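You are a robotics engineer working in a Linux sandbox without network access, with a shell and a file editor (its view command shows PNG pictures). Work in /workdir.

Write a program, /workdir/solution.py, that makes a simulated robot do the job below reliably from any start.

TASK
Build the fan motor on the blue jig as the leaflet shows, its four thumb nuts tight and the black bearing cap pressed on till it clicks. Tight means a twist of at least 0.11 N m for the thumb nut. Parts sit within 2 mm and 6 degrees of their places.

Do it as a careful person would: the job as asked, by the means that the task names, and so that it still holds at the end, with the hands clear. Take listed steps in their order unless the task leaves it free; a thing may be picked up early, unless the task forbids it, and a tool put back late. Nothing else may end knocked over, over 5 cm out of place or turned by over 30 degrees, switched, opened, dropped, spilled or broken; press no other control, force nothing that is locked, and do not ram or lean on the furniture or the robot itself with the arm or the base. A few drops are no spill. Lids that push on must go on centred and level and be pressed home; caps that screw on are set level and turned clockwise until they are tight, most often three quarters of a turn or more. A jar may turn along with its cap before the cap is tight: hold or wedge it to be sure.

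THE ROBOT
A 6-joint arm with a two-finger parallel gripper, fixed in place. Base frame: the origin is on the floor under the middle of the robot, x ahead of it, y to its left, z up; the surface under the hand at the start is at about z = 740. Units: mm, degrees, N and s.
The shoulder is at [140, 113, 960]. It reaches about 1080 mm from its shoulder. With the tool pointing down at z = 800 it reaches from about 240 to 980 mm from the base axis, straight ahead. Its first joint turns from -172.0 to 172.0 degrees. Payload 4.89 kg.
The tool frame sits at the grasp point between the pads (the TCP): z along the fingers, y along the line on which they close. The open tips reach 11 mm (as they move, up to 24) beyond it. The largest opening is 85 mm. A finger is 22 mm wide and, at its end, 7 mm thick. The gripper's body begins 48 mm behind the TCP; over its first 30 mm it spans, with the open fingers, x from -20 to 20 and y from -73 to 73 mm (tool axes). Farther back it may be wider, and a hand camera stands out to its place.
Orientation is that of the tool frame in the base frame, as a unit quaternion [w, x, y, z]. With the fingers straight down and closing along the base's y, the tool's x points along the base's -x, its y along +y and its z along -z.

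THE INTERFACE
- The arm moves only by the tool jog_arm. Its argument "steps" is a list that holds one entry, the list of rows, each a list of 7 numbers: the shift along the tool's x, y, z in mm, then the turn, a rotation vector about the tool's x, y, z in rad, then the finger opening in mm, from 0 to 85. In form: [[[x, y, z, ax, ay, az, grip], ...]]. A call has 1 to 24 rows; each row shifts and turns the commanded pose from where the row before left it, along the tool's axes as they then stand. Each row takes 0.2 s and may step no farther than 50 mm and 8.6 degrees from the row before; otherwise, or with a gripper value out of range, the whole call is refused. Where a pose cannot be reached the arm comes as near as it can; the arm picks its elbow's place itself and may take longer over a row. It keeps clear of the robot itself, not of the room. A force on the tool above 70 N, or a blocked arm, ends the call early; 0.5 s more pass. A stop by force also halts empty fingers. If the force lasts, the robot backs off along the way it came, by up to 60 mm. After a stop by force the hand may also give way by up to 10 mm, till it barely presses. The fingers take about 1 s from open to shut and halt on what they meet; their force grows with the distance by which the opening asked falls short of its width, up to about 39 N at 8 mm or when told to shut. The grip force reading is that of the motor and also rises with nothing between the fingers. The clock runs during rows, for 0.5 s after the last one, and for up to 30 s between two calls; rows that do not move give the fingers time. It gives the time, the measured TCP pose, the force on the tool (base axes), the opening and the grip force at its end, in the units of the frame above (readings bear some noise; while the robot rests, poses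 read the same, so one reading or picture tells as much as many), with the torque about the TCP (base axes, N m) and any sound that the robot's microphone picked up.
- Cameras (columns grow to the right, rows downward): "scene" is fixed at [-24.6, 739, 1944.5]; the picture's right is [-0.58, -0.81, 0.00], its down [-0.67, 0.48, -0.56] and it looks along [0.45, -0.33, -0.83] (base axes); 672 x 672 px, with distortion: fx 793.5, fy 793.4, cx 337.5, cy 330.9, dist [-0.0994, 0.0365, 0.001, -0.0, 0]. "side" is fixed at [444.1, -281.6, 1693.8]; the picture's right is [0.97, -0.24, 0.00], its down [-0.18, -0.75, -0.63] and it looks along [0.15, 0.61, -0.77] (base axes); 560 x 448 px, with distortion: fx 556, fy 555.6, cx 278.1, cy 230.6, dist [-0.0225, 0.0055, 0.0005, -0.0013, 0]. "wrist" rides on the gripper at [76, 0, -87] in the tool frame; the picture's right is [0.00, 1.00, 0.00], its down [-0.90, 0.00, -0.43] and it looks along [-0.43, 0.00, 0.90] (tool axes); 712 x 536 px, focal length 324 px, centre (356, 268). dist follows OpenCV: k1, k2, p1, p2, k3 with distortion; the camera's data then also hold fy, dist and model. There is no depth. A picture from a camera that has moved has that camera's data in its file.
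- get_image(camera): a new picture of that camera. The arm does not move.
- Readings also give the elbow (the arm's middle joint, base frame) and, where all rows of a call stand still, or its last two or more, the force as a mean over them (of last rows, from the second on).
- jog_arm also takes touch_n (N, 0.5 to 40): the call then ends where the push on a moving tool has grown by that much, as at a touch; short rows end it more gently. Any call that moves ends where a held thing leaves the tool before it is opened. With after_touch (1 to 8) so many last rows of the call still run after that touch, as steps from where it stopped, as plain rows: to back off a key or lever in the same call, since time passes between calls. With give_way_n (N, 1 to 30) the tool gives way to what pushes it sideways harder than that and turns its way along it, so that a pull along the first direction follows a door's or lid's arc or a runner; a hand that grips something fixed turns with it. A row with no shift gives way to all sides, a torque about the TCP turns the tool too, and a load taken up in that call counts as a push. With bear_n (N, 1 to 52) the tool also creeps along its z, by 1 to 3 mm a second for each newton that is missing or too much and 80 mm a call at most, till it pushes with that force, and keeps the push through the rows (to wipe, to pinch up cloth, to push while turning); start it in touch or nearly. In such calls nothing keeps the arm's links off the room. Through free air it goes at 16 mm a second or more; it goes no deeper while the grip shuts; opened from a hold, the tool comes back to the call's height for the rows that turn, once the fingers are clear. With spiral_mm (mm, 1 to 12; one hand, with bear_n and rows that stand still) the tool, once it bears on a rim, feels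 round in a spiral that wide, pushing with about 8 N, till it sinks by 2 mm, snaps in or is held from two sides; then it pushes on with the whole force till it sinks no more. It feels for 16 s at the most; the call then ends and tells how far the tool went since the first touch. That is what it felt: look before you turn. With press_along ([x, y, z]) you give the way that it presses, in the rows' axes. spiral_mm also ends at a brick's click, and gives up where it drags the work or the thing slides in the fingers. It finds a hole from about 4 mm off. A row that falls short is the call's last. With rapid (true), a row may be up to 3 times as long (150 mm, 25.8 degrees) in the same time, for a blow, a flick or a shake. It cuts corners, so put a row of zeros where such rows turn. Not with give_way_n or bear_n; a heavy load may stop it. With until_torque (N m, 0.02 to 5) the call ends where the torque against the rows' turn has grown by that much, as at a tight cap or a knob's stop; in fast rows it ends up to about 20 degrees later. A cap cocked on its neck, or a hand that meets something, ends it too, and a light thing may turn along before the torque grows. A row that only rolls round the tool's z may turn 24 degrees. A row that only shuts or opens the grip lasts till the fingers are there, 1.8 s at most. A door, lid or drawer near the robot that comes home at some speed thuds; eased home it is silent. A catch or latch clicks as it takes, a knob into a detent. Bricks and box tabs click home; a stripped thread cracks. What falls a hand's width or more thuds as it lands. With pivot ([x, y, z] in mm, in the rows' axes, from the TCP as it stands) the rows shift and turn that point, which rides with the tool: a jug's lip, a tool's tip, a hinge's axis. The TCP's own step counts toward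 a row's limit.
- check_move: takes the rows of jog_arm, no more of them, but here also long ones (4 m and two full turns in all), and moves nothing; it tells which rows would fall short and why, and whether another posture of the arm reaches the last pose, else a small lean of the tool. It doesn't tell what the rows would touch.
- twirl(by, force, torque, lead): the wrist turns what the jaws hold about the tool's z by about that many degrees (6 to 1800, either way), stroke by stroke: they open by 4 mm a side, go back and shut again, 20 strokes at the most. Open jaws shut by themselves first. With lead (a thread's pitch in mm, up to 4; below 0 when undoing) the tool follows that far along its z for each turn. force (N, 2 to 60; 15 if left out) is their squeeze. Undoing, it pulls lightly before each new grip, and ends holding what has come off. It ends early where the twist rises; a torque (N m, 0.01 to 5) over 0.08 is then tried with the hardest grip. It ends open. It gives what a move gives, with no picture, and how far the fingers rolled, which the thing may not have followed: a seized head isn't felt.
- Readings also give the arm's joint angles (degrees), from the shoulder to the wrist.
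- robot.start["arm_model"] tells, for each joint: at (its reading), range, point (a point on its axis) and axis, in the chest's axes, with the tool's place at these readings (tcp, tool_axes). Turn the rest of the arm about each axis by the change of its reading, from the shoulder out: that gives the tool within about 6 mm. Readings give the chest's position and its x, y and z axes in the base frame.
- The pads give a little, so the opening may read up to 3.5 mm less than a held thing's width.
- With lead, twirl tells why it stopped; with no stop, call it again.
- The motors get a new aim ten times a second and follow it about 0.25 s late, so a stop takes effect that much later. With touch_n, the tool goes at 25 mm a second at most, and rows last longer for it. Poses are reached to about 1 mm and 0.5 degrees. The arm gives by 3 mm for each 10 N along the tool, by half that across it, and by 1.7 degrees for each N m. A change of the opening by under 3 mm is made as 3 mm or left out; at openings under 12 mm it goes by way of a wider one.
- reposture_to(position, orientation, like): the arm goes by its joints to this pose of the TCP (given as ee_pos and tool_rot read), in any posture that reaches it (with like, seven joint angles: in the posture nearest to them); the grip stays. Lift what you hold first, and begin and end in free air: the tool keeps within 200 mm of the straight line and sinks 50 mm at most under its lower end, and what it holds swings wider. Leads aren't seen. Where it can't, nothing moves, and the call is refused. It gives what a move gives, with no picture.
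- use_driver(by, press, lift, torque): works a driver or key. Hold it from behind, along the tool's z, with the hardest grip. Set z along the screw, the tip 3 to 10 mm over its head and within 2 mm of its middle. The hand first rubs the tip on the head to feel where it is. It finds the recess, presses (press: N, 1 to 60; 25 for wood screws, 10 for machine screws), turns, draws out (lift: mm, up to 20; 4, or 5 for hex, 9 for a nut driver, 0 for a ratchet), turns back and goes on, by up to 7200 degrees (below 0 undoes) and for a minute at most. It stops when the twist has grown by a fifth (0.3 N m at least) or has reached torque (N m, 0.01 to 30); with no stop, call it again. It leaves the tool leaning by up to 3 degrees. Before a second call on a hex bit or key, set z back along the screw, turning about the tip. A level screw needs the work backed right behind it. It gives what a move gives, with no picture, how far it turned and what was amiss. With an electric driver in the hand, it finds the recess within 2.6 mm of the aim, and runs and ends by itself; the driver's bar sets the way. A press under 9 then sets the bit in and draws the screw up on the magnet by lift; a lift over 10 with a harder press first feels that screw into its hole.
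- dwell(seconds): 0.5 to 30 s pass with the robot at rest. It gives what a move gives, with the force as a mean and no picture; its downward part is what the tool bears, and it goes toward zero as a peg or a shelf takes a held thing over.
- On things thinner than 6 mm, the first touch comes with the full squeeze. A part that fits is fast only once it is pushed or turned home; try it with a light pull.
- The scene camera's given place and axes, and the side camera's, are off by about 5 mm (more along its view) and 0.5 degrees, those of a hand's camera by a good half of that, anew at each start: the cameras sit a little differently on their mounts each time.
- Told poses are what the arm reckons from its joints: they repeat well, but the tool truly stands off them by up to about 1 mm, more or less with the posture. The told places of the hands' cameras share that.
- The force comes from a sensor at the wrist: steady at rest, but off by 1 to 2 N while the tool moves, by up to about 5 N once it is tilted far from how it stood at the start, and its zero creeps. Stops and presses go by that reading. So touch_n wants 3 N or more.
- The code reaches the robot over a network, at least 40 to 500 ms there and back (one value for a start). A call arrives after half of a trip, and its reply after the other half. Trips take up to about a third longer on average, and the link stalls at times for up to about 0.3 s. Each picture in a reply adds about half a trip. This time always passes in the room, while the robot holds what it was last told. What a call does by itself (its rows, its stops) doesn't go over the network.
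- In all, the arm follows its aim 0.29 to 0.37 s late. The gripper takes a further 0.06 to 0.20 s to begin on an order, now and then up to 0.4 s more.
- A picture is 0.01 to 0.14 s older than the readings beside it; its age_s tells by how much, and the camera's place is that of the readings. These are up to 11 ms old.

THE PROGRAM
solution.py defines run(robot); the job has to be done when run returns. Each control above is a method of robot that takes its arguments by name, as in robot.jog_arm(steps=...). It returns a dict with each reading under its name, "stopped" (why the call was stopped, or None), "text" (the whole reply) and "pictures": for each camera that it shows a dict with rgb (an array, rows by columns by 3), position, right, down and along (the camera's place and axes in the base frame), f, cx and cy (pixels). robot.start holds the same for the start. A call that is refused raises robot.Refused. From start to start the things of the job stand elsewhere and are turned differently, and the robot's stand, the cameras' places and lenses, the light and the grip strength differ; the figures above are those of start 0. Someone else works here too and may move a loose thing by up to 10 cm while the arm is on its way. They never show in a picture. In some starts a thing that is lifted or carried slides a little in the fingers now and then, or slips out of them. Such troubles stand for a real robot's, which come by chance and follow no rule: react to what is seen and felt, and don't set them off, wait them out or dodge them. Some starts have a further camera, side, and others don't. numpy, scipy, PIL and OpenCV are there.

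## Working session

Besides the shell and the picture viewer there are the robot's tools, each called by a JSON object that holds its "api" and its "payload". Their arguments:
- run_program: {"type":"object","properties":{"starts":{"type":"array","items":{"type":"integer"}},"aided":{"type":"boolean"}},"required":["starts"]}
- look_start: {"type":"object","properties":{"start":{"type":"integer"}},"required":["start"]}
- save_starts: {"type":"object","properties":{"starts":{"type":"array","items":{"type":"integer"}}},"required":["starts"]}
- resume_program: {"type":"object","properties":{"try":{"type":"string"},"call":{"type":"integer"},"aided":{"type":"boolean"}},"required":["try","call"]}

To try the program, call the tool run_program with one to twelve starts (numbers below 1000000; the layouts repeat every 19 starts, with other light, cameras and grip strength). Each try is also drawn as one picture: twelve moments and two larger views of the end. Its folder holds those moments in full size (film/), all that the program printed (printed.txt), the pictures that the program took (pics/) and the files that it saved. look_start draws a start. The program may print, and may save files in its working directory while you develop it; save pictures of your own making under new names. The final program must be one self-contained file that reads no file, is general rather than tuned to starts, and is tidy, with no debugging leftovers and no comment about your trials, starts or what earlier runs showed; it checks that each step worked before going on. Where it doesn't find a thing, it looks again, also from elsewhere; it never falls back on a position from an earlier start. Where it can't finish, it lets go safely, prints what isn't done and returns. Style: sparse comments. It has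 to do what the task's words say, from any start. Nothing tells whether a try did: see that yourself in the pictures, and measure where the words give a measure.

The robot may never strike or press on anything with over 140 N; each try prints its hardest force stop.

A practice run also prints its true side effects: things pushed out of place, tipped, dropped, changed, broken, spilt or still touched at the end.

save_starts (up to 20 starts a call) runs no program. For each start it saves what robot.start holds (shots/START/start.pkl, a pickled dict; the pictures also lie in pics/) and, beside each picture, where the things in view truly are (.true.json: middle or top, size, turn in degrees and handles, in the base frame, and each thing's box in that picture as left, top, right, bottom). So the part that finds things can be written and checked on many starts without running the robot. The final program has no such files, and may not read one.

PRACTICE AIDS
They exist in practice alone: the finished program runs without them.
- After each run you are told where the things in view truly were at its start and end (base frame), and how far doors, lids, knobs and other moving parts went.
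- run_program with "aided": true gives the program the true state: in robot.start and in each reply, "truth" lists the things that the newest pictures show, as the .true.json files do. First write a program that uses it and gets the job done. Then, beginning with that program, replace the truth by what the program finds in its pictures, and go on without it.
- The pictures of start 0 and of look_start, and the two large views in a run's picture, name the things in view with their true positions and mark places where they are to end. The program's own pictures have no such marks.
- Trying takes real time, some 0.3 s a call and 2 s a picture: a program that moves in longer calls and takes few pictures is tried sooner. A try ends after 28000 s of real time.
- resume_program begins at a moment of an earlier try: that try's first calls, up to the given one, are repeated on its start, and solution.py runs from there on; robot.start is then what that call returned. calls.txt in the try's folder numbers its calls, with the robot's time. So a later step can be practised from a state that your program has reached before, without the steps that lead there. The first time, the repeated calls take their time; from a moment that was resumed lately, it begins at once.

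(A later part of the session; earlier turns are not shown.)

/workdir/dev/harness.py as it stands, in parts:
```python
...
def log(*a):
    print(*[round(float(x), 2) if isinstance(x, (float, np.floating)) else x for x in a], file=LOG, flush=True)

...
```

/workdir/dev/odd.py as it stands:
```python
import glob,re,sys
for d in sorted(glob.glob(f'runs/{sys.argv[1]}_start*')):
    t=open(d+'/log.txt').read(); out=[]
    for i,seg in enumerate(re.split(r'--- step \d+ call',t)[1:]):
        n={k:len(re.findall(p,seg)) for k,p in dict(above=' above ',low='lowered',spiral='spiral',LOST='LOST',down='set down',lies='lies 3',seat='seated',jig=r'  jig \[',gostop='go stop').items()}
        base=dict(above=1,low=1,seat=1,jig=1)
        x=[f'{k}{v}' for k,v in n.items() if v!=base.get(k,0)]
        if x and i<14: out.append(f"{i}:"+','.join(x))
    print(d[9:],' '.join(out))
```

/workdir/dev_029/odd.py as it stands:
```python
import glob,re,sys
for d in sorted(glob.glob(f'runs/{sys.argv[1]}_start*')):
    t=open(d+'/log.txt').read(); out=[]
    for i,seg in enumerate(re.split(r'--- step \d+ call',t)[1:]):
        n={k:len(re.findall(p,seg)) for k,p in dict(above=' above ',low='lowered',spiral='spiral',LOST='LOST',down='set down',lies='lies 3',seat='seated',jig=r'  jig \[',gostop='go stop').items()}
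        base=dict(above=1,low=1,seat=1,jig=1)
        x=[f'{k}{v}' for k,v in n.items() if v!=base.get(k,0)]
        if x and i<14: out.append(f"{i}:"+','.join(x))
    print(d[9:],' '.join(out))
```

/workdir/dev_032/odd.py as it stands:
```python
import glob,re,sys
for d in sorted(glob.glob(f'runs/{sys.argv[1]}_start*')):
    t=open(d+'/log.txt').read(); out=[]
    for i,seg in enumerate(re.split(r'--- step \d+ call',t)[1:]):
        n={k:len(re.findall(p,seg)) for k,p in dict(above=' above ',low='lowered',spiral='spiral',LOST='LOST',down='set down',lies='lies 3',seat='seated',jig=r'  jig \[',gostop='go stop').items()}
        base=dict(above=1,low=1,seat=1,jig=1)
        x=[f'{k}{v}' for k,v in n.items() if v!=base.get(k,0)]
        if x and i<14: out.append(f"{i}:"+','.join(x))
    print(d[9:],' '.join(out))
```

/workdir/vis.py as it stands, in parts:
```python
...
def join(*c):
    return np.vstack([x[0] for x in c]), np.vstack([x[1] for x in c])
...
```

```bash
cd /workdir; cat > dev/st.sh <<'E'
#!/bin/bash
# st.sh run step [width] [lines]
sed 's/<[0-9]*>//g' /workdir/runs/$1/log.txt | awk "/--- step $2 /,/--- step $(($2+1)) /" | grep -v -E "^  (motor|jig|start|stock|carry at|shaft|HEARD|changes)|^jig|lies 1|^  File|^    |^Traceback" | sed 's/stopped in row [0-9]*: //; s/the force on the tool/F/; s/the held thing left the tool/LEFT/; s/; the commanded pose is//; s/  */ /g; s/\[ /[/g' | cut -c1-${3:-150} | head -${4:-30}
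E
chmod +x dev/st.sh; dev/st.sh 038_start300 6; echo; dev/st.sh 038_start301 0; echo;  dev/st.sh 038_start309 3
```

```text
--- step 6 call 286 t 465.3
 WILL DROP front end shield 0.15
front end shield above [827.96 499.5 744.13 -8. ] 1.0 [true [828.0, 499.0] foot -13.8 yaw -98.0 tilt 0]
 down [-8. 3. 0.] 72 [0.73 -0.06 0. 0.08] 0.9 
 gripped 58.1 41.6 [-0.18 -0.08 24.84] 0.88
 free place (np.float64(16.561409950633454), array([819.84, 479.26, 744.13]))
 in hand 0.0 0.82 58.1 [true [819.0, 479.0] foot 18.2 yaw -98.0 tilt 0]
 set down [819.84 479.26 744.13] [-8. 3. 0.] [-0.18 -0.35 -0.37] F [true [819.0, 479.0] foot -13.8 yaw -98.0 tilt 0]
front end shield above [819.07 479.22 744.13 -8.01] 0.99 [true [819.0, 479.0] foot -13.8 yaw -98.0 tilt 0]
 down [-8.01 -0. 0. ] 72 [0.47 0.02 0. -0.02] 0.93 
 gripped 58.1 40.8 [-0.8 -0.04 24.17] 0.89
 in hand 0.0 0.86 58.1 [true [820.0, 341.0] foot 17.2 yaw -98.0 tilt 0]
 DROPPED [819.5 241.4 904.6]
 go stop left the tool [0.18 25.11 -0.4 ]
 LOST [819.5 241.4 904.6] thud [true [898.0, 325.0] foot -20.8 yaw -34.0 tilt 172]
 seated [-0.5 0. -0.5] 0.15 3 [true [898.0, 325.0] foot -20.8 yaw -34.0 tilt 172]
 lies 3 0.93 [898.39 325.3 752.46] [-0.13 0.05 -0.99] [true [898.0, 325.0] foot -20.8 yaw -34.0 tilt 172]
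 grasp -7.14 [892.77 329.51 765.2 ] [-33.37 30. -1.9 ] 66 -52.26 1.0
 gripped 2.01 the force on 58.1
 free place (np.float64(12.071764440609687), array([795.91, 454.97, 744.13]))
 set down [795.91 454.97 744.13] [-90. -52.26 0. ] [-0.2 0.06 -0.01] F [true [796.0, 457.0] foot -13.8 yaw 127.0 tilt 90]
 go stop [-30.74 -4.62 29.77]
 go stop [-31.24 -5.52 29.27]
 go stop [-31.24 -5.42 29.27]
 go stop [-32.04 -6.12 28.47]
 go stop [-31.94 -6.02 28.67]
<run_path>.Trouble: the arm could not get to where it had to go


--- step 0 call 18 t 43.4
 WILL DROP rear end shield 0.32
rear end shield above [563.95 483.31 743.94 -5.2 ] 0.98 [true [564.0, 483.0] foot -13.6 yaw -95.0 tilt 0]
 down [-5.2 -0. 0. ] 72 [1.24 -0.68 0. 0.1 ] 0.48 
 gripped 58.0 25.3 [-2.14 0.01 26.92] 0.41
 in hand 0.25 0.35 58.0 [true [615.0, 378.0] foot 17.4 yaw -95.0 tilt 0]
 DROPPED [646.9 312.4 806.4]
 go stop left the tool [-20.92 46.84 2.85]
 LOST [646.9 312.4 806.4] [true [615.0, 345.0] foot -18.6 yaw -77.0 tilt 52]
 lies 3 0.29 [689.84 439.63 775.15] [-0.92 0.02 -0.4 ] [true [625.0, 373.0] foot -17.6 yaw -102.0 tilt 0]
 lies 3 0.32 [647.79 274.12 784.77] [1. -0. -0.] [true [625.0, 373.0] foot -17.6 yaw -102.0 tilt 0]
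 lies 3 0.31 [645.56 277.34 789.22] [1. -0.02 0.06] [true [625.0, 373.0] foot -17.6 yaw -102.0 tilt 0]
 lies 3 0.31 [645.39 280.18 792.38] [1. 0.02 0.06] [true [625.0, 373.0] foot -17.6 yaw -102.0 tilt 0]
rear end shield above [625.25 373.49 739.94 -13.11] 0.98 [true [625.0, 373.0] foot -17.6 yaw -102.0 tilt 0]
 down [76.89 -0. 0. ] 72 [-0.05 1.68 0. 0.43] 0.56 
 gripped 58.0 25.7 [-0.58 0.03 26.73] 0.55
 in hand 0.0 0.47 58.0 [true [625.0, 374.0] foot 17.4 yaw -103.0 tilt 0]
 in hand 0.0 0.48 58.0 [true [668.0, 266.0] foot 18.4 yaw 180.0 tilt 0]
 lowered [-0.1 0.2 5.64] [0.2 -0.1 0.1]
 pushed [0.2 -0.2 4.24] [0.3 0.2 -1.2]
 spiral [-0.5 -0.6 2.74] [2.4 0.6 4.4] 
 in hand -1.75 0.32 58.0 [true [670.0, 265.0] foot 0.4 yaw 178.0 tilt 6]
 seated [-2.5 -0.5 3. ] 0.65 3 [true [670.0, 265.0] foot 0.4 yaw 179.0 tilt 6]
--- step 1 call 96 t 366.8

--- step 3 call 165 t 274.6
 WILL DROP wound stator 0.67
wound stator above [837.53 519.5 744.16 3.59] 0.91 [true [837.0, 519.0] foot -13.9 yaw -86.0 tilt 0]
 down [3.59 6. 0. ] 72 [-1.11 0.4 0. 0.01] 0.53 
 gripped 58.0 41.1 [2.38 -0.24 23.36] 0.46
 free place (np.float64(15.963974147417005), array([784.48, 519.35, 744.16]))
 in hand 0.25 0.5 58.0 [true [786.0, 519.0] foot 17.1 yaw -86.0 tilt 0]
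 set down [784.48 519.35 744.16] [3.59 6. 0. ] [0.35 0.23 0. ] F [true [786.0, 520.0] foot -13.9 yaw -86.0 tilt 0]
wound stator above [785.77 519.72 744.16 3.59] 0.98 [true [786.0, 520.0] foot -13.9 yaw -86.0 tilt 0]
 down [3.59 -0. 0. ] 72 [-0.84 0.2 0. 0.06] 0.61 
 gripped 58.0 40.7 [0.7 0.03 23.8 ] 0.52
 DROPPED [799.2 438.4 799.1]
 go stop left the tool [-0.23 -0.04 0.08]
 LOST [799.2 438.4 799.1] [true [792.0, 489.0] foot -13.9 yaw -86.0 tilt 0]
 lies 3 0.19 [785.51 476.53 803.33] [-0.02 -0.92 0.39] [true [791.0, 500.0] foot -13.9 yaw -86.0 tilt 0]
 lies 3 0.19 [787.59 475.33 793.33] [0.04 -0.95 0.32] [true [791.0, 500.0] foot -13.9 yaw -86.0 tilt 0]
 lies 3 0.2 [783.34 473.2 794.91] [0.03 -0.92 0.4 ] [true [791.0, 500.0] foot -13.9 yaw -86.0 tilt 0]
 lies 3 0.2 [786.75 474.88 797.95] [0.01 -0.9 0.44] [true [791.0, 500.0] foot -13.9 yaw -86.0 tilt 0]
 lies 3 0.38 [906.14 501.02 770. ] [0.81 0.04 0.58] [true [791.0, 500.0] foot -13.9 yaw -86.0 tilt 0]
 grasp -1.71 [899.57 502.69 781.4 ] [-2.31 30. -7.04] 80 -5.97 1.0
 gripped 0.58 0.0
 lies 3 0.25 [904.52 507.56 772.72] [0.83 0.04 0.55] [true [791.0, 500.0] foot -13.9 yaw -86.0 tilt 0]
 lies 3 0.2 [786.83 474.97 798.74] [0.03 -0.92 0.39] [true [791.0, 500.0] foot -13.9 yaw -86.0 tilt 0]
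 lies 3 0.2 [797.51 501.82 790.84] [-0.79 -0.26 0.56] [true [791.0, 500.0] foot -13.9 yaw -86.0 tilt 0]
 lies 3 0.2 [786.22 503.33 793.7 ] [0.08 -0.87 0.48] [true [791.0, 500.0] foot -13.9 yaw -86.0 tilt 0]
 lies 3 0.19 [786.17 475.3 794.19] [0.06 -0.94 0.34] [true [791.0, 500.0] foot -13.9 yaw -86.0 tilt 0]
 lies 3 0.22 [789.37 484.82 792.87] [0.1 -0.99 0.11] [true [791.0, 500.0] foot -13.9 yaw -86.0 tilt 0]
 lies 3 0.21 [780.47 496.76 790.83] [0.42 -0.08 0.9 ] [true [791.0, 500.0] foot -13.9 yaw -86.0 tilt 0]
 lies 3 0.34 [904.29 501.34 772.27] [0.81 0.04 0.58] [true [791.0, 500.0] foot -13.9 yaw -86.0 tilt 0]
 grasp -3.71 [897.72 503.09 783.66] [-2.44 30. -7.36] 72 -5.97 1.0
```

```bash
cd /workdir && for s in 302 303 305; do dev/st.sh 038_start$s 6 140 22 | grep -v "in hand\|down \[\|free place"; echo; done
```

```text
--- step 6 call 312 t 675.1
 WILL DROP front end shield 0.89
front end shield above [636.19 517.24 743.92 -5.23] 1.0 [true [636.0, 518.0] foot -13.6 yaw -95.0 tilt 0]
 gripped 57.9 31.4 [-0.14 -0.05 23.95] 0.92
 DROPPED [631.2 440.7 798.4]
 go stop left the tool [4.8 100.8 -0.55]
 LOST [631.2 440.7 798.4] [true [631.0, 488.0] foot -13.6 yaw -96.0 tilt 0]
 lies 3 0.19 [673.99 480.11 785.12] [0.87 -0.07 0.49] [true [631.0, 488.0] foot -13.6 yaw -96.0 tilt 0]
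 lies 3 0.03 [678.87 500.87 774.98] [0.86 -0.08 0.51] [true [631.0, 488.0] foot -13.6 yaw -96.0 tilt 0]
 lies 3 0.12 [679.31 476.26 774.14] [0.87 -0.07 0.5 ] [true [631.0, 488.0] foot -13.6 yaw -96.0 tilt 0]
 lies 3 0.12 [671.9 478.88 784.14] [0.86 -0.06 0.5 ] [true [631.0, 488.0] foot -13.6 yaw -96.0 tilt 0]
 lies 3 0.21 [683.38 434.58 769.94] [0.95 -0.09 0.29] [true [631.0, 488.0] foot -13.6 yaw -96.0 tilt 0]
 lies 3 0.13 [669.11 467.15 787.33] [0.84 -0.07 0.53] [true [631.0, 488.0] foot -13.6 yaw -96.0 tilt 0]
 lies 3 0.45 [619.17 215.37 796.52] [-0.06 0.1 -0.99] [true [631.0, 488.0] foot -13.6 yaw -96.0 tilt 0]
 grasp -41.69 [620. 223.12 810.49] [-89.88 30. -3.49] 63.0 -54.2 1.0
 gripped 0.43 58.5
 lies 3 0.32 [550.96 411.71 772.07] [-0.01 -0.9 0.44] [true [631.0, 488.0] foot -13.6 yaw -96.0 tilt 0]
 lies 3 0.14 [675.09 487.19 781.06] [0.87 -0.03 0.49] [true [631.0, 488.0] foot -13.6 yaw -96.0 tilt 0]
 lies 3 0.11 [676.28 474.49 780.4 ] [0.87 -0.07 0.48] [true [631.0, 488.0] foot -13.6 yaw -96.0 tilt 0]

--- step 6 call 321 t 521.8
 WILL DROP front end shield 0.73
front end shield above [790.29 542.69 744.16 -10.62] 1.0 [true [790.0, 543.0] foot -13.9 yaw -101.0 tilt 0]
 gripped 58.0 32.1 [-0.25 -0.01 24.55] 0.87
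 DROPPED [782.8 441.5 800.2]
 go stop left the tool [3.39 50.58 0.4 ]
 LOST [782.8 441.5 800.2] [true [790.0, 521.0] foot -13.9 yaw -100.0 tilt 0]
 lies 3 0.2 [815.81 494.14 790.62] [0.86 -0.14 0.5 ] [true [790.0, 521.0] foot -13.9 yaw -100.0 tilt 0]
 lies 3 0.08 [820.34 490.7 794.49] [0.87 -0.16 0.46] [true [790.0, 521.0] foot -13.9 yaw -100.0 tilt 0]
 lies 3 0.25 [763.11 527.57 779.62] [-0.97 0.2 -0.14] [true [790.0, 521.0] foot -13.9 yaw -100.0 tilt 0]
 lies 3 0.03 [828.02 465.51 784.51] [-0.91 0.17 -0.38] [true [790.0, 521.0] foot -13.9 yaw -100.0 tilt 0]
 lies 3 0.13 [826.93 502.5 777.74] [0.87 -0.12 0.48] [true [790.0, 521.0] foot -13.9 yaw -100.0 tilt 0]
 lies 3 0.16 [820.34 493.14 799.62] [0.89 -0.17 0.41] [true [790.0, 521.0] foot -13.9 yaw -100.0 tilt 0]
 lies 3 0.4 [729.86 265.57 802.3 ] [0.98 -0.01 0.21] [true [790.0, 521.0] foot -13.9 yaw -100.0 tilt 0]
 grasp -1.91 [725.94 265.47 815.01] [-0.2 15. 0.49] 80 3.14 1.0
 gripped 0.28 0.0
 lies 3 0.42 [738.82 268.49 773.46] [0.96 -0.01 0.27] [true [790.0, 521.0] foot -13.9 yaw -100.0 tilt 0]
 grasp -5.23 [724.14 268.43 783.91] [-0.16 30. 0.54] 80 14.43 1.0
 gripped 0.32 0.0
 lies 3 0.38 [729.93 268.79 805.61] [0.97 0.01 0.23] [true [790.0, 521.0] foot -13.9 yaw -100.0 tilt 0]
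 grasp -4.56 [726.11 269.25 820.11] [0.06 -15. -1.83] 80 -28.09 1.0

--- step 6 call 470 t 918.5
 WILL DROP front end shield 0.8
front end shield above [743.26 551.08 744.62 -2.77] 0.99 [true [743.0, 551.0] foot -14.3 yaw -93.0 tilt 0]
 gripped 58.0 31.1 [-0.19 0. 24.07] 0.91
 DROPPED [737. 470.1 799.8]
 go stop left the tool [6.95 81.59 0.07]
 LOST [737. 470.1 799.8] [true [742.0, 537.0] foot -14.3 yaw -92.0 tilt 0]
 lies 3 0.08 [786.41 505.75 778.72] [0.89 -0.01 0.45] [true [742.0, 537.0] foot -14.3 yaw -92.0 tilt 0]
 lies 3 0.29 [757.86 530.78 781.86] [0.93 -0.03 0.37] [true [742.0, 537.0] foot -14.3 yaw -92.0 tilt 0]
 lies 3 0.41 [719.97 264.03 800.89] [0.06 -0.12 -0.99] [true [742.0, 537.0] foot -14.3 yaw -92.0 tilt 0]
 grasp -41.03 [719.06 256.44 814.64] [89.33 30. -3.43] 63.0 -53.13 1.0
 gripped 0.51 58.3
 lies 3 0.3 [641.98 432.06 774.07] [-0.04 -0.88 0.47] [true [742.0, 537.0] foot -14.3 yaw -92.0 tilt 0]
 lies 3 0.13 [670.66 396.27 788.49] [0.05 1. -0.04] [true [742.0, 537.0] foot -14.3 yaw -92.0 tilt 0]
 lies 3 0.12 [786.86 546.44 779.54] [0.88 -0.03 0.47] [true [742.0, 537.0] foot -14.3 yaw -92.0 tilt 0]
 lies 3 0.27 [642.91 414.8 770.62] [-0.02 -0.94 0.35] [true [742.0, 537.0] foot -14.3 yaw -92.0 tilt 0]
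 lies 3 0.6 [719.75 263.85 771.4 ] [0.01 -0.01 -1. ] [true [742.0, 537.0] foot -14.3 yaw -92.0 tilt 0]
 grasp -46.67 [707.7 264.08 784.78] [-0.55 30. -0.5 ] 80 -60 1.0
 gripped 0.58 58.0
```

```bash
cd /workdir && dev/st.sh 038_start304 3 140 400 | grep -v "in hand\|down \[\|free place" | awk 'NR<22 || /go stop|grasp|Trouble/' | head -40; python3 - <<'E'
import glob,re,collections
import numpy as np
li=collections.defaultdict(list)
names=['rear','felt','bush','stator','rotor','sleeve','front']+['nut']*4+['felt','bush','cap','x']
for f in sorted(glob.glob('/workdir/runs/038*/log.txt')):
    t=re.sub(r'<\d+>','',open(f).read())
    for i,seg in re.findall(r'--- step (\d+) call(.*?)(?=--- step|\Z)',t,flags=re.S):
        for n,s,p,tr in re.findall(r'lies (\d) ([-\d.]+) \[([^\]]*)\].*?true \[([^\]]*)\]',seg):
            p=np.array(p.split(),float); tr=np.array(tr.split(','),float)
            li[names[int(i)],n,bool(np.linalg.norm(p[:2]-tr)<4)].append(float(s))
for k in sorted(li):
    print(k,len(li[k]),sorted(li[k])[:9] if k[2] else sorted(li[k])[-6:])
E
```

```text
--- step 3 call 195 t 483.1
 WILL DROP wound stator 0.67
wound stator above [676.17 560.95 744.09 -5.51] 0.99 [true [676.0, 561.0] foot -13.8 yaw -95.0 tilt 0]
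 gripped 58.0 33.2 [0.43 -0.37 23.5 ] 0.53
 DROPPED [674.8 490.2 805.3]
 go stop left the tool [0.95 -0.21 6.63]
 LOST [674.8 490.2 805.3] [true [677.0, 516.0] foot -14.8 yaw -103.0 tilt 33]
 lies 3 0.22 [646.44 460.54 775.69] [0.01 -0.99 0.15] [true [679.0, 526.0] foot -13.8 yaw -103.0 tilt 0]
 lies 3 0.22 [685.86 528.42 789.91] [-0.69 -0.31 0.65] [true [679.0, 526.0] foot -13.8 yaw -103.0 tilt 0]
 lies 3 0.12 [738.5 551.45 789.74] [0.93 -0.13 0.35] [true [679.0, 526.0] foot -13.8 yaw -103.0 tilt 0]
 lies 3 0.24 [653.74 450.13 807.38] [-0. -0.95 0.33] [true [679.0, 526.0] foot -13.8 yaw -103.0 tilt 0]
 lies 3 0.18 [694.41 520.76 785.1 ] [-0.88 0.09 0.46] [true [679.0, 526.0] foot -13.8 yaw -103.0 tilt 0]
 lies 3 0.23 [646.18 443.58 788.68] [0.07 -0.92 0.38] [true [679.0, 526.0] foot -13.8 yaw -103.0 tilt 0]
 lies 3 0.24 [755.11 551.96 774.16] [0.98 -0.13 0.17] [true [679.0, 526.0] foot -13.8 yaw -103.0 tilt 0]
 lies 3 0.21 [642.67 460.85 776.04] [0.03 -0.98 0.18] [true [679.0, 526.0] foot -13.8 yaw -103.0 tilt 0]
 lies 3 0.11 [756.33 601.52 780.06] [0.97 -0.11 0.19] [true [679.0, 526.0] foot -13.8 yaw -103.0 tilt 0]
 lies 3 0.3 [757.83 517.57 778.61] [-0.99 0.09 0.06] [true [679.0, 526.0] foot -13.8 yaw -103.0 tilt 0]
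 grasp 7.21 [755.06 523.81 790.67] [-3.75 30. -26.63] 80 -56.36 0.0
 gripped 0.8 0.0
 lies 3 0.3 [756.99 551.96 772.61] [0.99 -0.12 0.08] [true [679.0, 526.0] foot -13.8 yaw -103.0 tilt 0]
 grasp 6.3 [750.77 555.49 783.79] [-7.8 30. -13.36] 72 -60 0.0
 grasp 8.46 [751.58 544.24 782.14] [-5.86 30. 7.96] 80 -60 0.0
 grasp -3.67 [732.33 543.71 782.33] [-7.37 0. -2.16] 80 -8.26 1.0
 grasp 4.89 [749.38 533.35 784.83] [-4.73 30. 3.87] 66 -60 0.0
 grasp 2.99 [720.28 522.25 781.55] [-5.03 30. 1.54] 63.0 -60 0.0
 grasp 4.24 [752.27 547.02 788.37] [-5.27 30. -14.81] 63.0 -59.52 0.0
 grasp 4.18 [752.97 555.1 782.99] [-6.27 30. -14. ] 63.0 -60 0.0
 grasp -3.8 [757.25 588.14 787.36] [-4.07 0. 10.03] 72 -8.38 1.0
 grasp -5.61 [726.38 641.68 784.71] [-9.06 30. -17.38] 66 17.06 1.0
 go stop [34.49 -64.99 71.71]
 go stop [32.19 -63.79 71.51]
 go stop [29.89 -63.39 70.61]
 go stop [28.39 -62.49 70.91]
 go stop [26.39 -61.79 70.71]
<run_path>.Trouble: the arm could not get to where it had to go
('bush', '1', False) 1 [0.56]
('bush', '1', True) 4 [0.63, 0.92, 1.0, 1.0]
('bush', '3', True) 9 [0.49, 0.57, 0.57, 0.61, 0.79, 0.79, 0.85, 0.88, 0.9]
('felt', '1', False) 1 [0.82]
('felt', '3', True) 2 [0.75, 1.0]
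('front', '1', False) 231 [0.61, 0.63, 0.64, 0.64, 0.66, 0.77]
('front', '1', True) 14 [0.46, 0.47, 0.9, 0.91, 0.91, 0.91, 0.92, 0.93, 0.93]
('front', '3', False) 108 [0.59, 0.6, 0.6, 0.61, 0.61, 0.66]
('front', '3', True) 26 [0.45, 0.93, 0.93, 0.93, 0.93, 0.94, 0.94, 0.94, 0.94]
('rear', '1', False) 181 [0.53, 0.53, 0.56, 0.56, 0.57, 0.68]
('rear', '1', True) 21 [0.5, 0.6, 0.6, 0.65, 0.71, 0.72, 0.72, 0.72, 0.73]
('rear', '3', False) 14 [0.3, 0.31, 0.31, 0.32, 0.32, 0.33]
('rear', '3', True) 14 [0.56, 0.71, 0.73, 0.75, 0.77, 0.79, 0.79, 0.81, 0.81]
('sleeve', '1', True) 4 [0.68, 0.76, 1.01, 1.02]
('sleeve', '3', True) 7 [0.63, 0.68, 0.91, 0.97, 0.99, 1.0, 1.0]
('stator', '1', False) 189 [0.5, 0.5, 0.51, 0.52, 0.58, 0.61]
('stator', '1', True) 20 [0.26, 0.38, 0.38, 0.4, 0.44, 0.44, 0.54, 0.81, 0.83]
('stator', '3', False) 141 [0.37, 0.37, 0.37, 0.38, 0.38, 0.38]
('stator', '3', True) 10 [0.65, 0.65, 0.66, 0.71, 0.73, 0.74, 0.74, 0.78, 0.78]
```

```bash
cd /workdir && for s in 300 301 302 303 304 305 306 307 308 309; do for k in 0 3 6; do sed 's/<[0-9]*>//g' runs/038_start$s/log.txt | awk "/--- step $k /,/--- step $((k+1)) /" | python3 -c "
import sys,re,numpy as np
o=[]
for n,s,p,z,tr,t in re.findall(r'lies (\d) ([-\d.]+) \[([^\]]*)\] \[([^\]]*)\].*?true \[([^\]]*)\].*tilt (\d+)',sys.stdin.read()):
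    p=np.array(p.split(),float); tr=np.array(tr.split(','),float); a=np.degrees(np.arccos(np.clip(float(z.split()[2]),-1,1))); t=int(t)
    if np.linalg.norm(p[:2]-tr)<5 and min(abs(a-t),abs(180-a-t) if $k==3 else 99)<12: o.append(f'{n}:{s}@{t}')
if o: print($s,$k,' '.join(o[:8]))"; done; done; grep -n -B1 -A1 "go stop" runs/038_start300/log.txt | head -0; tail -n 22 runs/038_start300/calls.log | head -8 | cut -c1-700
```

```text
300 0 1:0.76@19 3:0.75@19 3:0.82@0
300 6 1:0.91@172 3:0.93@172
302 0 1:0.79@0 1:0.78@0 1:0.73@0 1:0.79@0 1:0.78@0 1:0.68@0 1:0.71@0 1:0.73@0
302 3 1:0.91@157 3:0.65@157 3:0.78@180
302 6 1:0.93@3 3:0.95@3 3:0.94@0 1:0.94@3 3:0.95@3 3:0.95@0 1:0.94@3 3:0.95@3
303 0 3:0.56@90 3:0.81@0
303 3 1:0.54@17 3:0.66@17 3:0.79@0
304 0 1:0.72@0 1:0.72@0 1:0.76@0 1:0.74@0 1:0.77@0 1:0.76@0 1:0.75@0
304 3 1:0.44@0
305 0 1:0.6@14 3:0.81@14 3:0.79@0
305 3 1:0.86@13 1:0.87@13 1:0.87@13 1:0.83@13 1:0.87@13 1:0.87@13 1:0.87@13 1:0.61@13
306 0 1:0.6@14 3:0.83@14 3:0.85@0
306 6 1:0.92@9 3:0.94@9 3:0.94@0
307 0 1:0.65@21 3:0.71@21 3:0.82@0
307 3 1:0.81@17 3:0.65@17 3:0.73@0
307 6 1:0.94@171 3:0.96@171 3:0.45@90 3:0.93@0
308 0 1:0.5@24 3:0.73@24 3:0.77@0
308 3 1:0.85@9 3:0.78@9 3:0.74@0
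309 0 1:0.77@13 3:0.79@13 3:0.85@0
#344 jog_arm {'steps': [[[0.11, 3.24, 0.12, 0.09, -0.07, -0.07, 85.0], [-0.13, 3.23, -0.16, 0.08, -0.07, -0.08, 85.0], [-0.39, 3.19, -0.4, 0.08, -0.07, -0.08, 85.0], [-0.69, 3.11, -0.61, 0.07, -0.07, -0.09, 85.0], [-1.0, 2.98, -0.77, 0.07, -0.07, -0.09, 85.0], [-1.32, 2.83, -0.88, 0.06, -0.07, -0.1, 85.0], [-1.64, 2.63, -0.95, 0.05, -0.07, -0.1, 85.0], [-1.95, 2.4, -0.96, 0.05, -0.07, -0.1, 85.0], [-2.24, 2.14, -0.93, 0.04, -0.07, -0.11, 85.0], [-2.51, 1.86, -0.86, 0.03, -0.07, -0.11, 85.0], [-2.75, 1.55, -0.74, 0.03, -0.07, -0.11, 85.0], [-2.94, 1.22, -0.59, 0.02, -0.07, -0.11, 85.0], [-3.09, 0.88, -0.41, 0.01, -0.07, -0.11, 85.0], [-3.19, 0.52, -0.21, 0.0, -0.07, -0.11, 85.0], [-5.21, 2.97
   t: 567.4 | ee_pos: [816.0, 444.4, 902.6] | tool_rot: [-0.217, 0.396, 0.886, 0.102] | force: [-0.3, -0.1, -1.0] | wrist_torque: [0.04, -0.01, -0.03] | gripper_width: 85.0 | grasp_force: 0.0 | joint angles: [14.9, 75.6, 0.0, 3.5, 66.2, 65.2, 60.2] | elbow: [456.0, 111.9, 1065.1] | out of reach, approached as far as the arm can: row 7 (row 7: joint 3 at its end (1 is at the shoulder); short by 3.0 mm and 4.0 degrees) | joints allow a turn about the tool's z of: [110.0, -230.0] | chest position: [0.1, -0.1, 960.1] | chest axes: [[1.0, 0.0001, 0.0], [-0.0001, 1.0, 0.0], [0.0, 0.0, 1.0]]
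#345 jog_arm {'steps': [[[-2.01, 2.87, -1.02, 0.05, -0.07, -0.11, 85.0], [-2.37, 2.58, -1.01, 0.05, -0.07, -0.11, 85.0], [-2.71, 2.25, -0.95, 0.04, -0.07, -0.11, 85.0], [-3.01, 1.89, -0.83, 0.03, -0.07, -0.12, 85.0], [-3.26, 1.51, -0.67, 0.02, -0.07, -0.12, 85.0], [-3.45, 1.09, -0.47, 0.01, -0.07, -0.12, 85.0], [-3.58, 0.67, -0.24, 0.01, -0.07, -0.12, 85.0], [-5.21, 2.97, 30.0, -0.0, 0.0, 0.0, 85.0]]]}
   t: 568.4 | ee_pos: [815.5, 443.5, 902.1] | tool_rot: [-0.214, 0.39, 0.89, 0.098] | force: [0.2, 0.0, -0.6] | wrist_torque: [0.01, 0.02, 0.0] | gripper_width: 85.0 | grasp_force: 0.0 | joint angles: [15.0, 76.7, 0.0, 1.3, 64.9, 66.0, 59.5] | elbow: [458.0, 114.1, 1057.9] | out of reach, approached as far as the arm can: row 1 (row 1: joint 3 at its end (1 is at the shoulder); short by 4.0 mm and 6.0 degrees) | joints allow a turn about the tool's z of: [110.0, -230.0] | chest position: [0.1, -0.1, 960.1] | chest axes: [[1.0, 0.0, 0.0], [0.0, 1.0, 0.0], [0.0, 0.0, 1.0]]
#346 jog_arm {'steps': [[[-1.98, 2.99, -1.08, 0.05, -0.07, -0.11, 85.0], [-2.35, 2.7, -1.08, 0.04, -0.07, -0.11, 85.0], [-2.7, 2.38, -1.02, 0.04, -0.07, -0.11, 85.0], [-3.01, 2.02, -0.91, 0.03, -0.07, -0.11, 85.0], [-3.28, 1.64, -0.75, 0.02, -0.07, -0.12, 85.0], [-3.49, 1.23, -0.55, 0.01, -0.07, -0.12, 85.0], [-3.64, 0.8, -0.33, 0.01, -0.07, -0.12, 85.0], [-5.21, 2.97, 30.0, 0.0, 0.0, 0.0, 85.0]]]}
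   t: 569.3 | ee_pos: [815.5, 443.6, 902.1] | tool_rot: [-0.207, 0.378, 0.898, 0.096] | force: [0.5, 0.1, -1.2] | wrist_torque: [0.04, 0.08, 0.03] | gripper_width: 85.0 | grasp_force: 0.1 | joint angles: [15.2, 76.6, 0.0, 1.1, 65.1, 66.8, 58.3] | elbow: [457.0, 115.0, 1058.0] | out of reach, approached as far as the arm can: row 1 (row 1: joint 3 at its end (1 is at the shoulder); short by 4.0 mm and 6.0 degrees) | joints allow a turn about the tool's z of: [110.0, -230.0] | chest position: [0.1, -0.1, 960.1] | chest axes: [[1.0, 0.0, 0.0], [0.0, 1.0, 0.0], [0.0, 0.0, 1.0]]
#347 jog_arm {'steps': [[[-2.1, 2.92, -1.05, 0.05, -0.06, -0.1, 85.0], [-2.45, 2.64, -1.04, 0.04, -0.06, -0.11, 85.0], [-2.78, 2.31, -0.98, 0.04, -0.06, -0.11, 85.0], [-3.07, 1.96, -0.86, 0.03, -0.06, -0.11, 85.0], [-3.32, 1.59, -0.71, 0.02, -0.06, -0.11, 85.0], [-3.52, 1.19, -0.51, 0.01, -0.07, -0.11, 85.0], [-3.65, 0.78, -0.29, 0.01, -0.07, -0.11, 85.0], [-5.21, 2.97, 30.0, -0.0, -0.0, -0.0, 85.0]]]}
   t: 570.3 | ee_pos: [814.7, 442.9, 901.3] | tool_rot: [-0.201, 0.371, 0.902, 0.092] | force: [0.0, 0.4, -0.9] | wrist_torque: [-0.05, 0.02, 0.01] | gripper_width: 85.0 | grasp_force: 0.1 | joint angles: [15.4, 76.6, 0.0, 1.1, 65.1, 67.6, 57.6] | elbow: [457.1, 117.1, 1058.1] | out of reach, approached as far as the arm can: row 1 (row 1: joint 3 at its end (1 is at the shoulder); short by 4.0 mm and 6.0 degrees) | joints allow a turn about the tool's z of: [110.0, -230.0] | chest position: [0.1, -0.1, 960.1] | chest axes: [[1.0, 0.0, 0.0], [0.0, 1.0, 0.0], [0.0, 0.0, 1.0]]
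```

```bash
cd /workdir && python3 - <<'E'
import glob,re,collections
import numpy as np
np.set_printoptions(precision=2, suppress=True)
S=collections.defaultdict(list)
seat=[0,3,3,14,3,42,42,57,57,57,57,57,57,57]
for f in sorted(glob.glob('/workdir/runs/029*/log.txt')+glob.glob('/workdir/runs/03*/log.txt')):
    t=re.sub(r'<\d+>','',open(f).read())
    for i,seg in re.findall(r'--- step (\d+) call(.*?)(?=--- step|\Z)',t,flags=re.S):
        for sh,s,c,foot,tilt in re.findall(r'seated \[([^\]]*)\] ([-\d.]+) (\d) .*foot ([-\d.]+).*tilt (\d+)',seg):
            sh=np.array(sh.split(),float); i=int(i)
            ok=abs(float(foot)-seat[i])<2.2 and min(int(tilt),180-int(tilt))<4
            S[i if not 7<i<11 else 7,ok].append((*sh,float(s)))
for k in sorted(S):
    a=np.array(S[k])
    if k[1]: print(k,len(a),'xy',np.abs(a[:,:2]).max(),'z',a[:,2].min(),a[:,2].max(),'score',np.sort(a[:,3])[:3])
    else: print(k,a.tolist()[:6])
E
head -1 runs/038_start301/log.txt | sed 's/<[0-9]*>//g'; grep -h "^<.*>jig\|^jig" runs/029*/log.txt runs/03*/log.txt | sed 's/<[0-9]*>//g' | awk '{gsub(/[\[\]]/," "); printf "%s ", $4}'; echo; grep -h "lowered" runs/029*/log.txt runs/030*/log.txt | wc -l; for r in 029 030; do python3 dev/odd.py $r; done
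```

```text
(0, False) [[-2.5, 2.5, -2.0, 0.26], [-2.5, -0.5, 3.0, 0.65], [-2.5, -2.5, -1.0, 0.23], [-1.5, 2.5, -1.5, 0.23], [-2.5, -2.0, -2.0, 0.3]]
(0, True) 34 xy 1.0 z 0.5 2.0 score [0.86 0.86 0.86]
(1, True) 33 xy 1.5 z -1.0 2.5 score [0.9  0.91 0.91]
(2, False) [[0.0, 0.5, 0.0, 0.68]]
(2, True) 32 xy 1.0 z -2.0 -0.5 score [0.76 0.77 0.78]
(3, False) [[-1.5, -2.5, 1.5, 0.19], [-1.0, 2.0, 0.0, 0.17]]
(3, True) 30 xy 1.5 z -1.5 0.0 score [0.58 0.65 0.66]
(4, True) 30 xy 1.0 z -0.5 0.5 score [0.49 0.52 0.54]
(5, False) [[2.5, 1.5, 3.0, 0.1]]
(5, True) 30 xy 2.0 z 0.0 1.5 score [0.66 0.67 0.67]
(6, False) [[-0.5, 0.0, -0.5, 0.15], [2.5, 2.5, 0.5, 0.07], [2.5, 0.5, 0.5, 0.07], [2.5, -1.0, -1.0, 0.08], [-2.5, 1.0, 3.0, 0.08], [2.5, -1.5, -1.0, 0.08]]
(6, True) 26 xy 1.0 z -1.0 0.0 score [0.73 0.73 0.73]
(7, True) 92 xy 1.0 z -1.5 0.5 score [0.68 0.68 0.69]
(11, True) 23 xy 1.0 z -1.0 1.5 score [0.67 0.68 0.69]
(12, True) 23 xy 1.0 z -1.0 1.0 score [0.43 0.45 0.46]
(13, True) 22 xy 0.5 z -0.5 1.0 score [0.5 0.5 0.5]
jig [670.22 265.79 757.69  -0.5 ] mount [ 6.86 -0.14 -2.54] [0.48 0.08 0.53] share 0.86 shift [-0.36  0.65  0.05]
757.26 757.48 757.63 757.66 756.27 757.68 756.99 758.5 757.49 757.54 757.65 757.35 757.59 758.59 757.2 758.36 757.61 757.52 757.38 757.34 769.76 757.6 757.78 757.62 757.53 757.7 757.69 757.78 757.88 757.76 758.33 757.64 757.28 757.8 757.89 
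327
start100 3:above2,down1,jig2 5:above2,lies1,jig2 6:above2,down1,jig2
start101 3:spiral1 11:above2
start102 6:above3,down2,jig3 13:low0,lies13,seat0
start103 3:spiral1 6:above2,down1,jig2 9:gostop1
start104 1:gostop1 3:spiral1
start105 0:above3,down2,jig3 5:low2,jig2 6:spiral1
start106 6:spiral1
start107 4:low5,spiral4,jig5 5:above2,lies1,jig2 7:spiral1
start108 3:above2,down1,jig2 6:above2,down1,jig2
start109 6:above2,down1,jig2 11:gostop1
start110 6:above2,down1,jig2
start111 
start102 0:spiral1 6:above2,down1,jig2
start107 13:spiral1
start112 13:spiral1
start113 0:spiral1 3:spiral1
start114 0:spiral1 5:spiral1 8:above2,LOST1,lies1,jig2,gostop1 9:above2,jig2 10:above2,LOST1,lies1,jig2,gostop1
start115 10:above2,jig2
start116 0:above2,LOST1,down1,lies2,jig2,gostop1
start117 8:gostop1
start118 0:above10,low0,lies10,seat0,jig10
start119 3:above2,spiral1,down1,jig2 6:above2,down1,jig2 11:gostop1
start120 
start121 1:above2,LOST1,lies17,jig2,gostop1 3:spiral1 4:above2 6:above2,down1,jig2 11:low2,jig2
```

```bash
cd /workdir && grep -l "seated \[0.  0.5 0. \] 0.68" runs/03*/log.txt runs/029*/log.txt; for s in 300 302 304 306 308 305 303 307 309; do dev/st.sh 038_start$s 2 150 100 | grep "seated"; done; dev/st.sh 038_start306 3 140 60 | grep -v "in hand\|down \[\|free place"| head -12;  dev/st.sh 038_start305 3 140 60 | grep -v "in hand\|down \[\|free place" | head -20
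```

```text
runs/038_start308/log.txt
 seated [0. 0. -2.] 0.78 3 [true [820.0, 215.0] foot 3.2 yaw -73.0 tilt 0]
 seated [-1. 0. -1.5] 0.84 3 [true [619.0, 215.0] foot 3.4 yaw -90.0 tilt 0]
 seated [0. 0. -1.5] 0.83 3 [true [670.0, 365.0] foot 3.2 yaw 162.0 tilt 0]
 seated [-0.5 0. -0.5] 0.84 3 [true [670.0, 265.0] foot 3.3 yaw -90.0 tilt 0]
 seated [0. 0.5 0. ] 0.68 0 [true [811.0, 264.0] foot 0.1 yaw -90.0 tilt 0]
 seated [-1. 0. -1.5] 0.85 3 [true [819.0, 315.0] foot 3.1 yaw -165.0 tilt 0]
 seated [0. 0.5 -1.5] 0.8 3 [true [720.0, 265.0] foot 2.7 yaw -90.0 tilt 0]
 seated [-0.5 0.5 -0.5] 0.82 3 [true [770.0, 266.0] foot 3.1 yaw -77.0 tilt 0]
 seated [0. 0. -1.] 0.82 3 [true [670.0, 215.0] foot 3.7 yaw 29.0 tilt 0]
 seated [0. 0. -1.] 0.84 3 [true [820.0, 315.0] foot 3.1 yaw -89.0 tilt 0]
--- step 3 call 158 t 250.7
 WILL DROP wound stator 0.59
wound stator above [692.75 462.26 744.03 6.02] 1.03 [true [693.0, 462.0] foot -13.7 yaw -84.0 tilt 0]
 gripped 58.0 33.5 [0.84 -0.3 23.64] 0.56
 DROPPED [684.4 388.7 798.5]
 go stop left the tool [0.12 0.06 -0.21]
 LOST [684.4 388.7 798.5] [true [689.0, 434.0] foot -13.7 yaw -84.0 tilt 0]
 lies 3 0.23 [719.14 462.18 788.6 ] [0.92 0.03 0.4 ] [true [687.0, 451.0] foot -13.7 yaw -84.0 tilt 0]
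 lies 3 0.22 [720.92 462.69 786.01] [0.92 0.01 0.39] [true [687.0, 451.0] foot -13.7 yaw -84.0 tilt 0]
 lies 3 0.19 [685.39 440.86 790.9 ] [-0.1 0.75 0.66] [true [687.0, 451.0] foot -13.7 yaw -84.0 tilt 0]
 lies 3 0.19 [686.66 441.59 790.95] [-0.12 0.66 0.74] [true [687.0, 451.0] foot -13.7 yaw -84.0 tilt 0]
 lies 3 0.21 [719.92 462.99 785.58] [0.94 0.04 0.34] [true [687.0, 451.0] foot -13.7 yaw -84.0 tilt 0]
--- step 3 call 166 t 268.3
 WILL DROP wound stator 0.55
wound stator above [738.96 455.31 744.62 -2.74] 0.96 [true [738.0, 456.0] foot -14.3 yaw -93.0 tilt 0]
 gripped 58.0 31.3 [1.2 0.07 23.12] 0.52
 DROPPED [733.1 389. 799. ]
 go stop left the tool [0.6 0.24 0.18]
 LOST [733.1 389. 799. ] [true [733.0, 410.0] foot -10.3 yaw -93.0 tilt 5]
 lies 3 0.13 [781.51 420.33 774.33] [0.93 0.06 0.37] [true [733.0, 411.0] foot -15.3 yaw -94.0 tilt 13]
 lies 3 0.21 [790.33 293.04 774.25] [0.99 0.01 0.17] [true [733.0, 411.0] foot -15.3 yaw -94.0 tilt 13]
 lies 3 0.33 [788.35 547.01 773.02] [0.96 -0.04 0.26] [true [733.0, 411.0] foot -15.3 yaw -94.0 tilt 13]
 grasp -1.52 [784.91 546.95 785.84] [-2.21 15. 0.84] 80 -0.31 1.0
 gripped 0.88 0.0
 lies 3 0.34 [788.39 549.49 772.78] [0.96 -0.04 0.26] [true [733.0, 411.0] foot -15.3 yaw -94.0 tilt 13]
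 grasp -3.52 [784.96 549.54 785.6 ] [-2.18 15. 0.35] 72 -0.27 1.0
 gripped 0.3 0.0
 lies 3 0.38 [788.11 550.24 772.88] [0.95 -0.04 0.3 ] [true [733.0, 411.0] foot -15.3 yaw -94.0 tilt 13]
 grasp -5.09 [784.68 550.33 785.7 ] [-2.52 15. 0.26] 66 -2.29 1.0
 gripped 0.52 0.0
 lies 3 0.36 [787.98 550.44 772.96] [0.95 -0.05 0.3 ] [true [733.0, 411.0] foot -15.3 yaw -94.0 tilt 13]
 grasp -5.85 [784.55 550.53 785.78] [-2.63 15. 0.3 ] 63.0 -2.6 1.0
```

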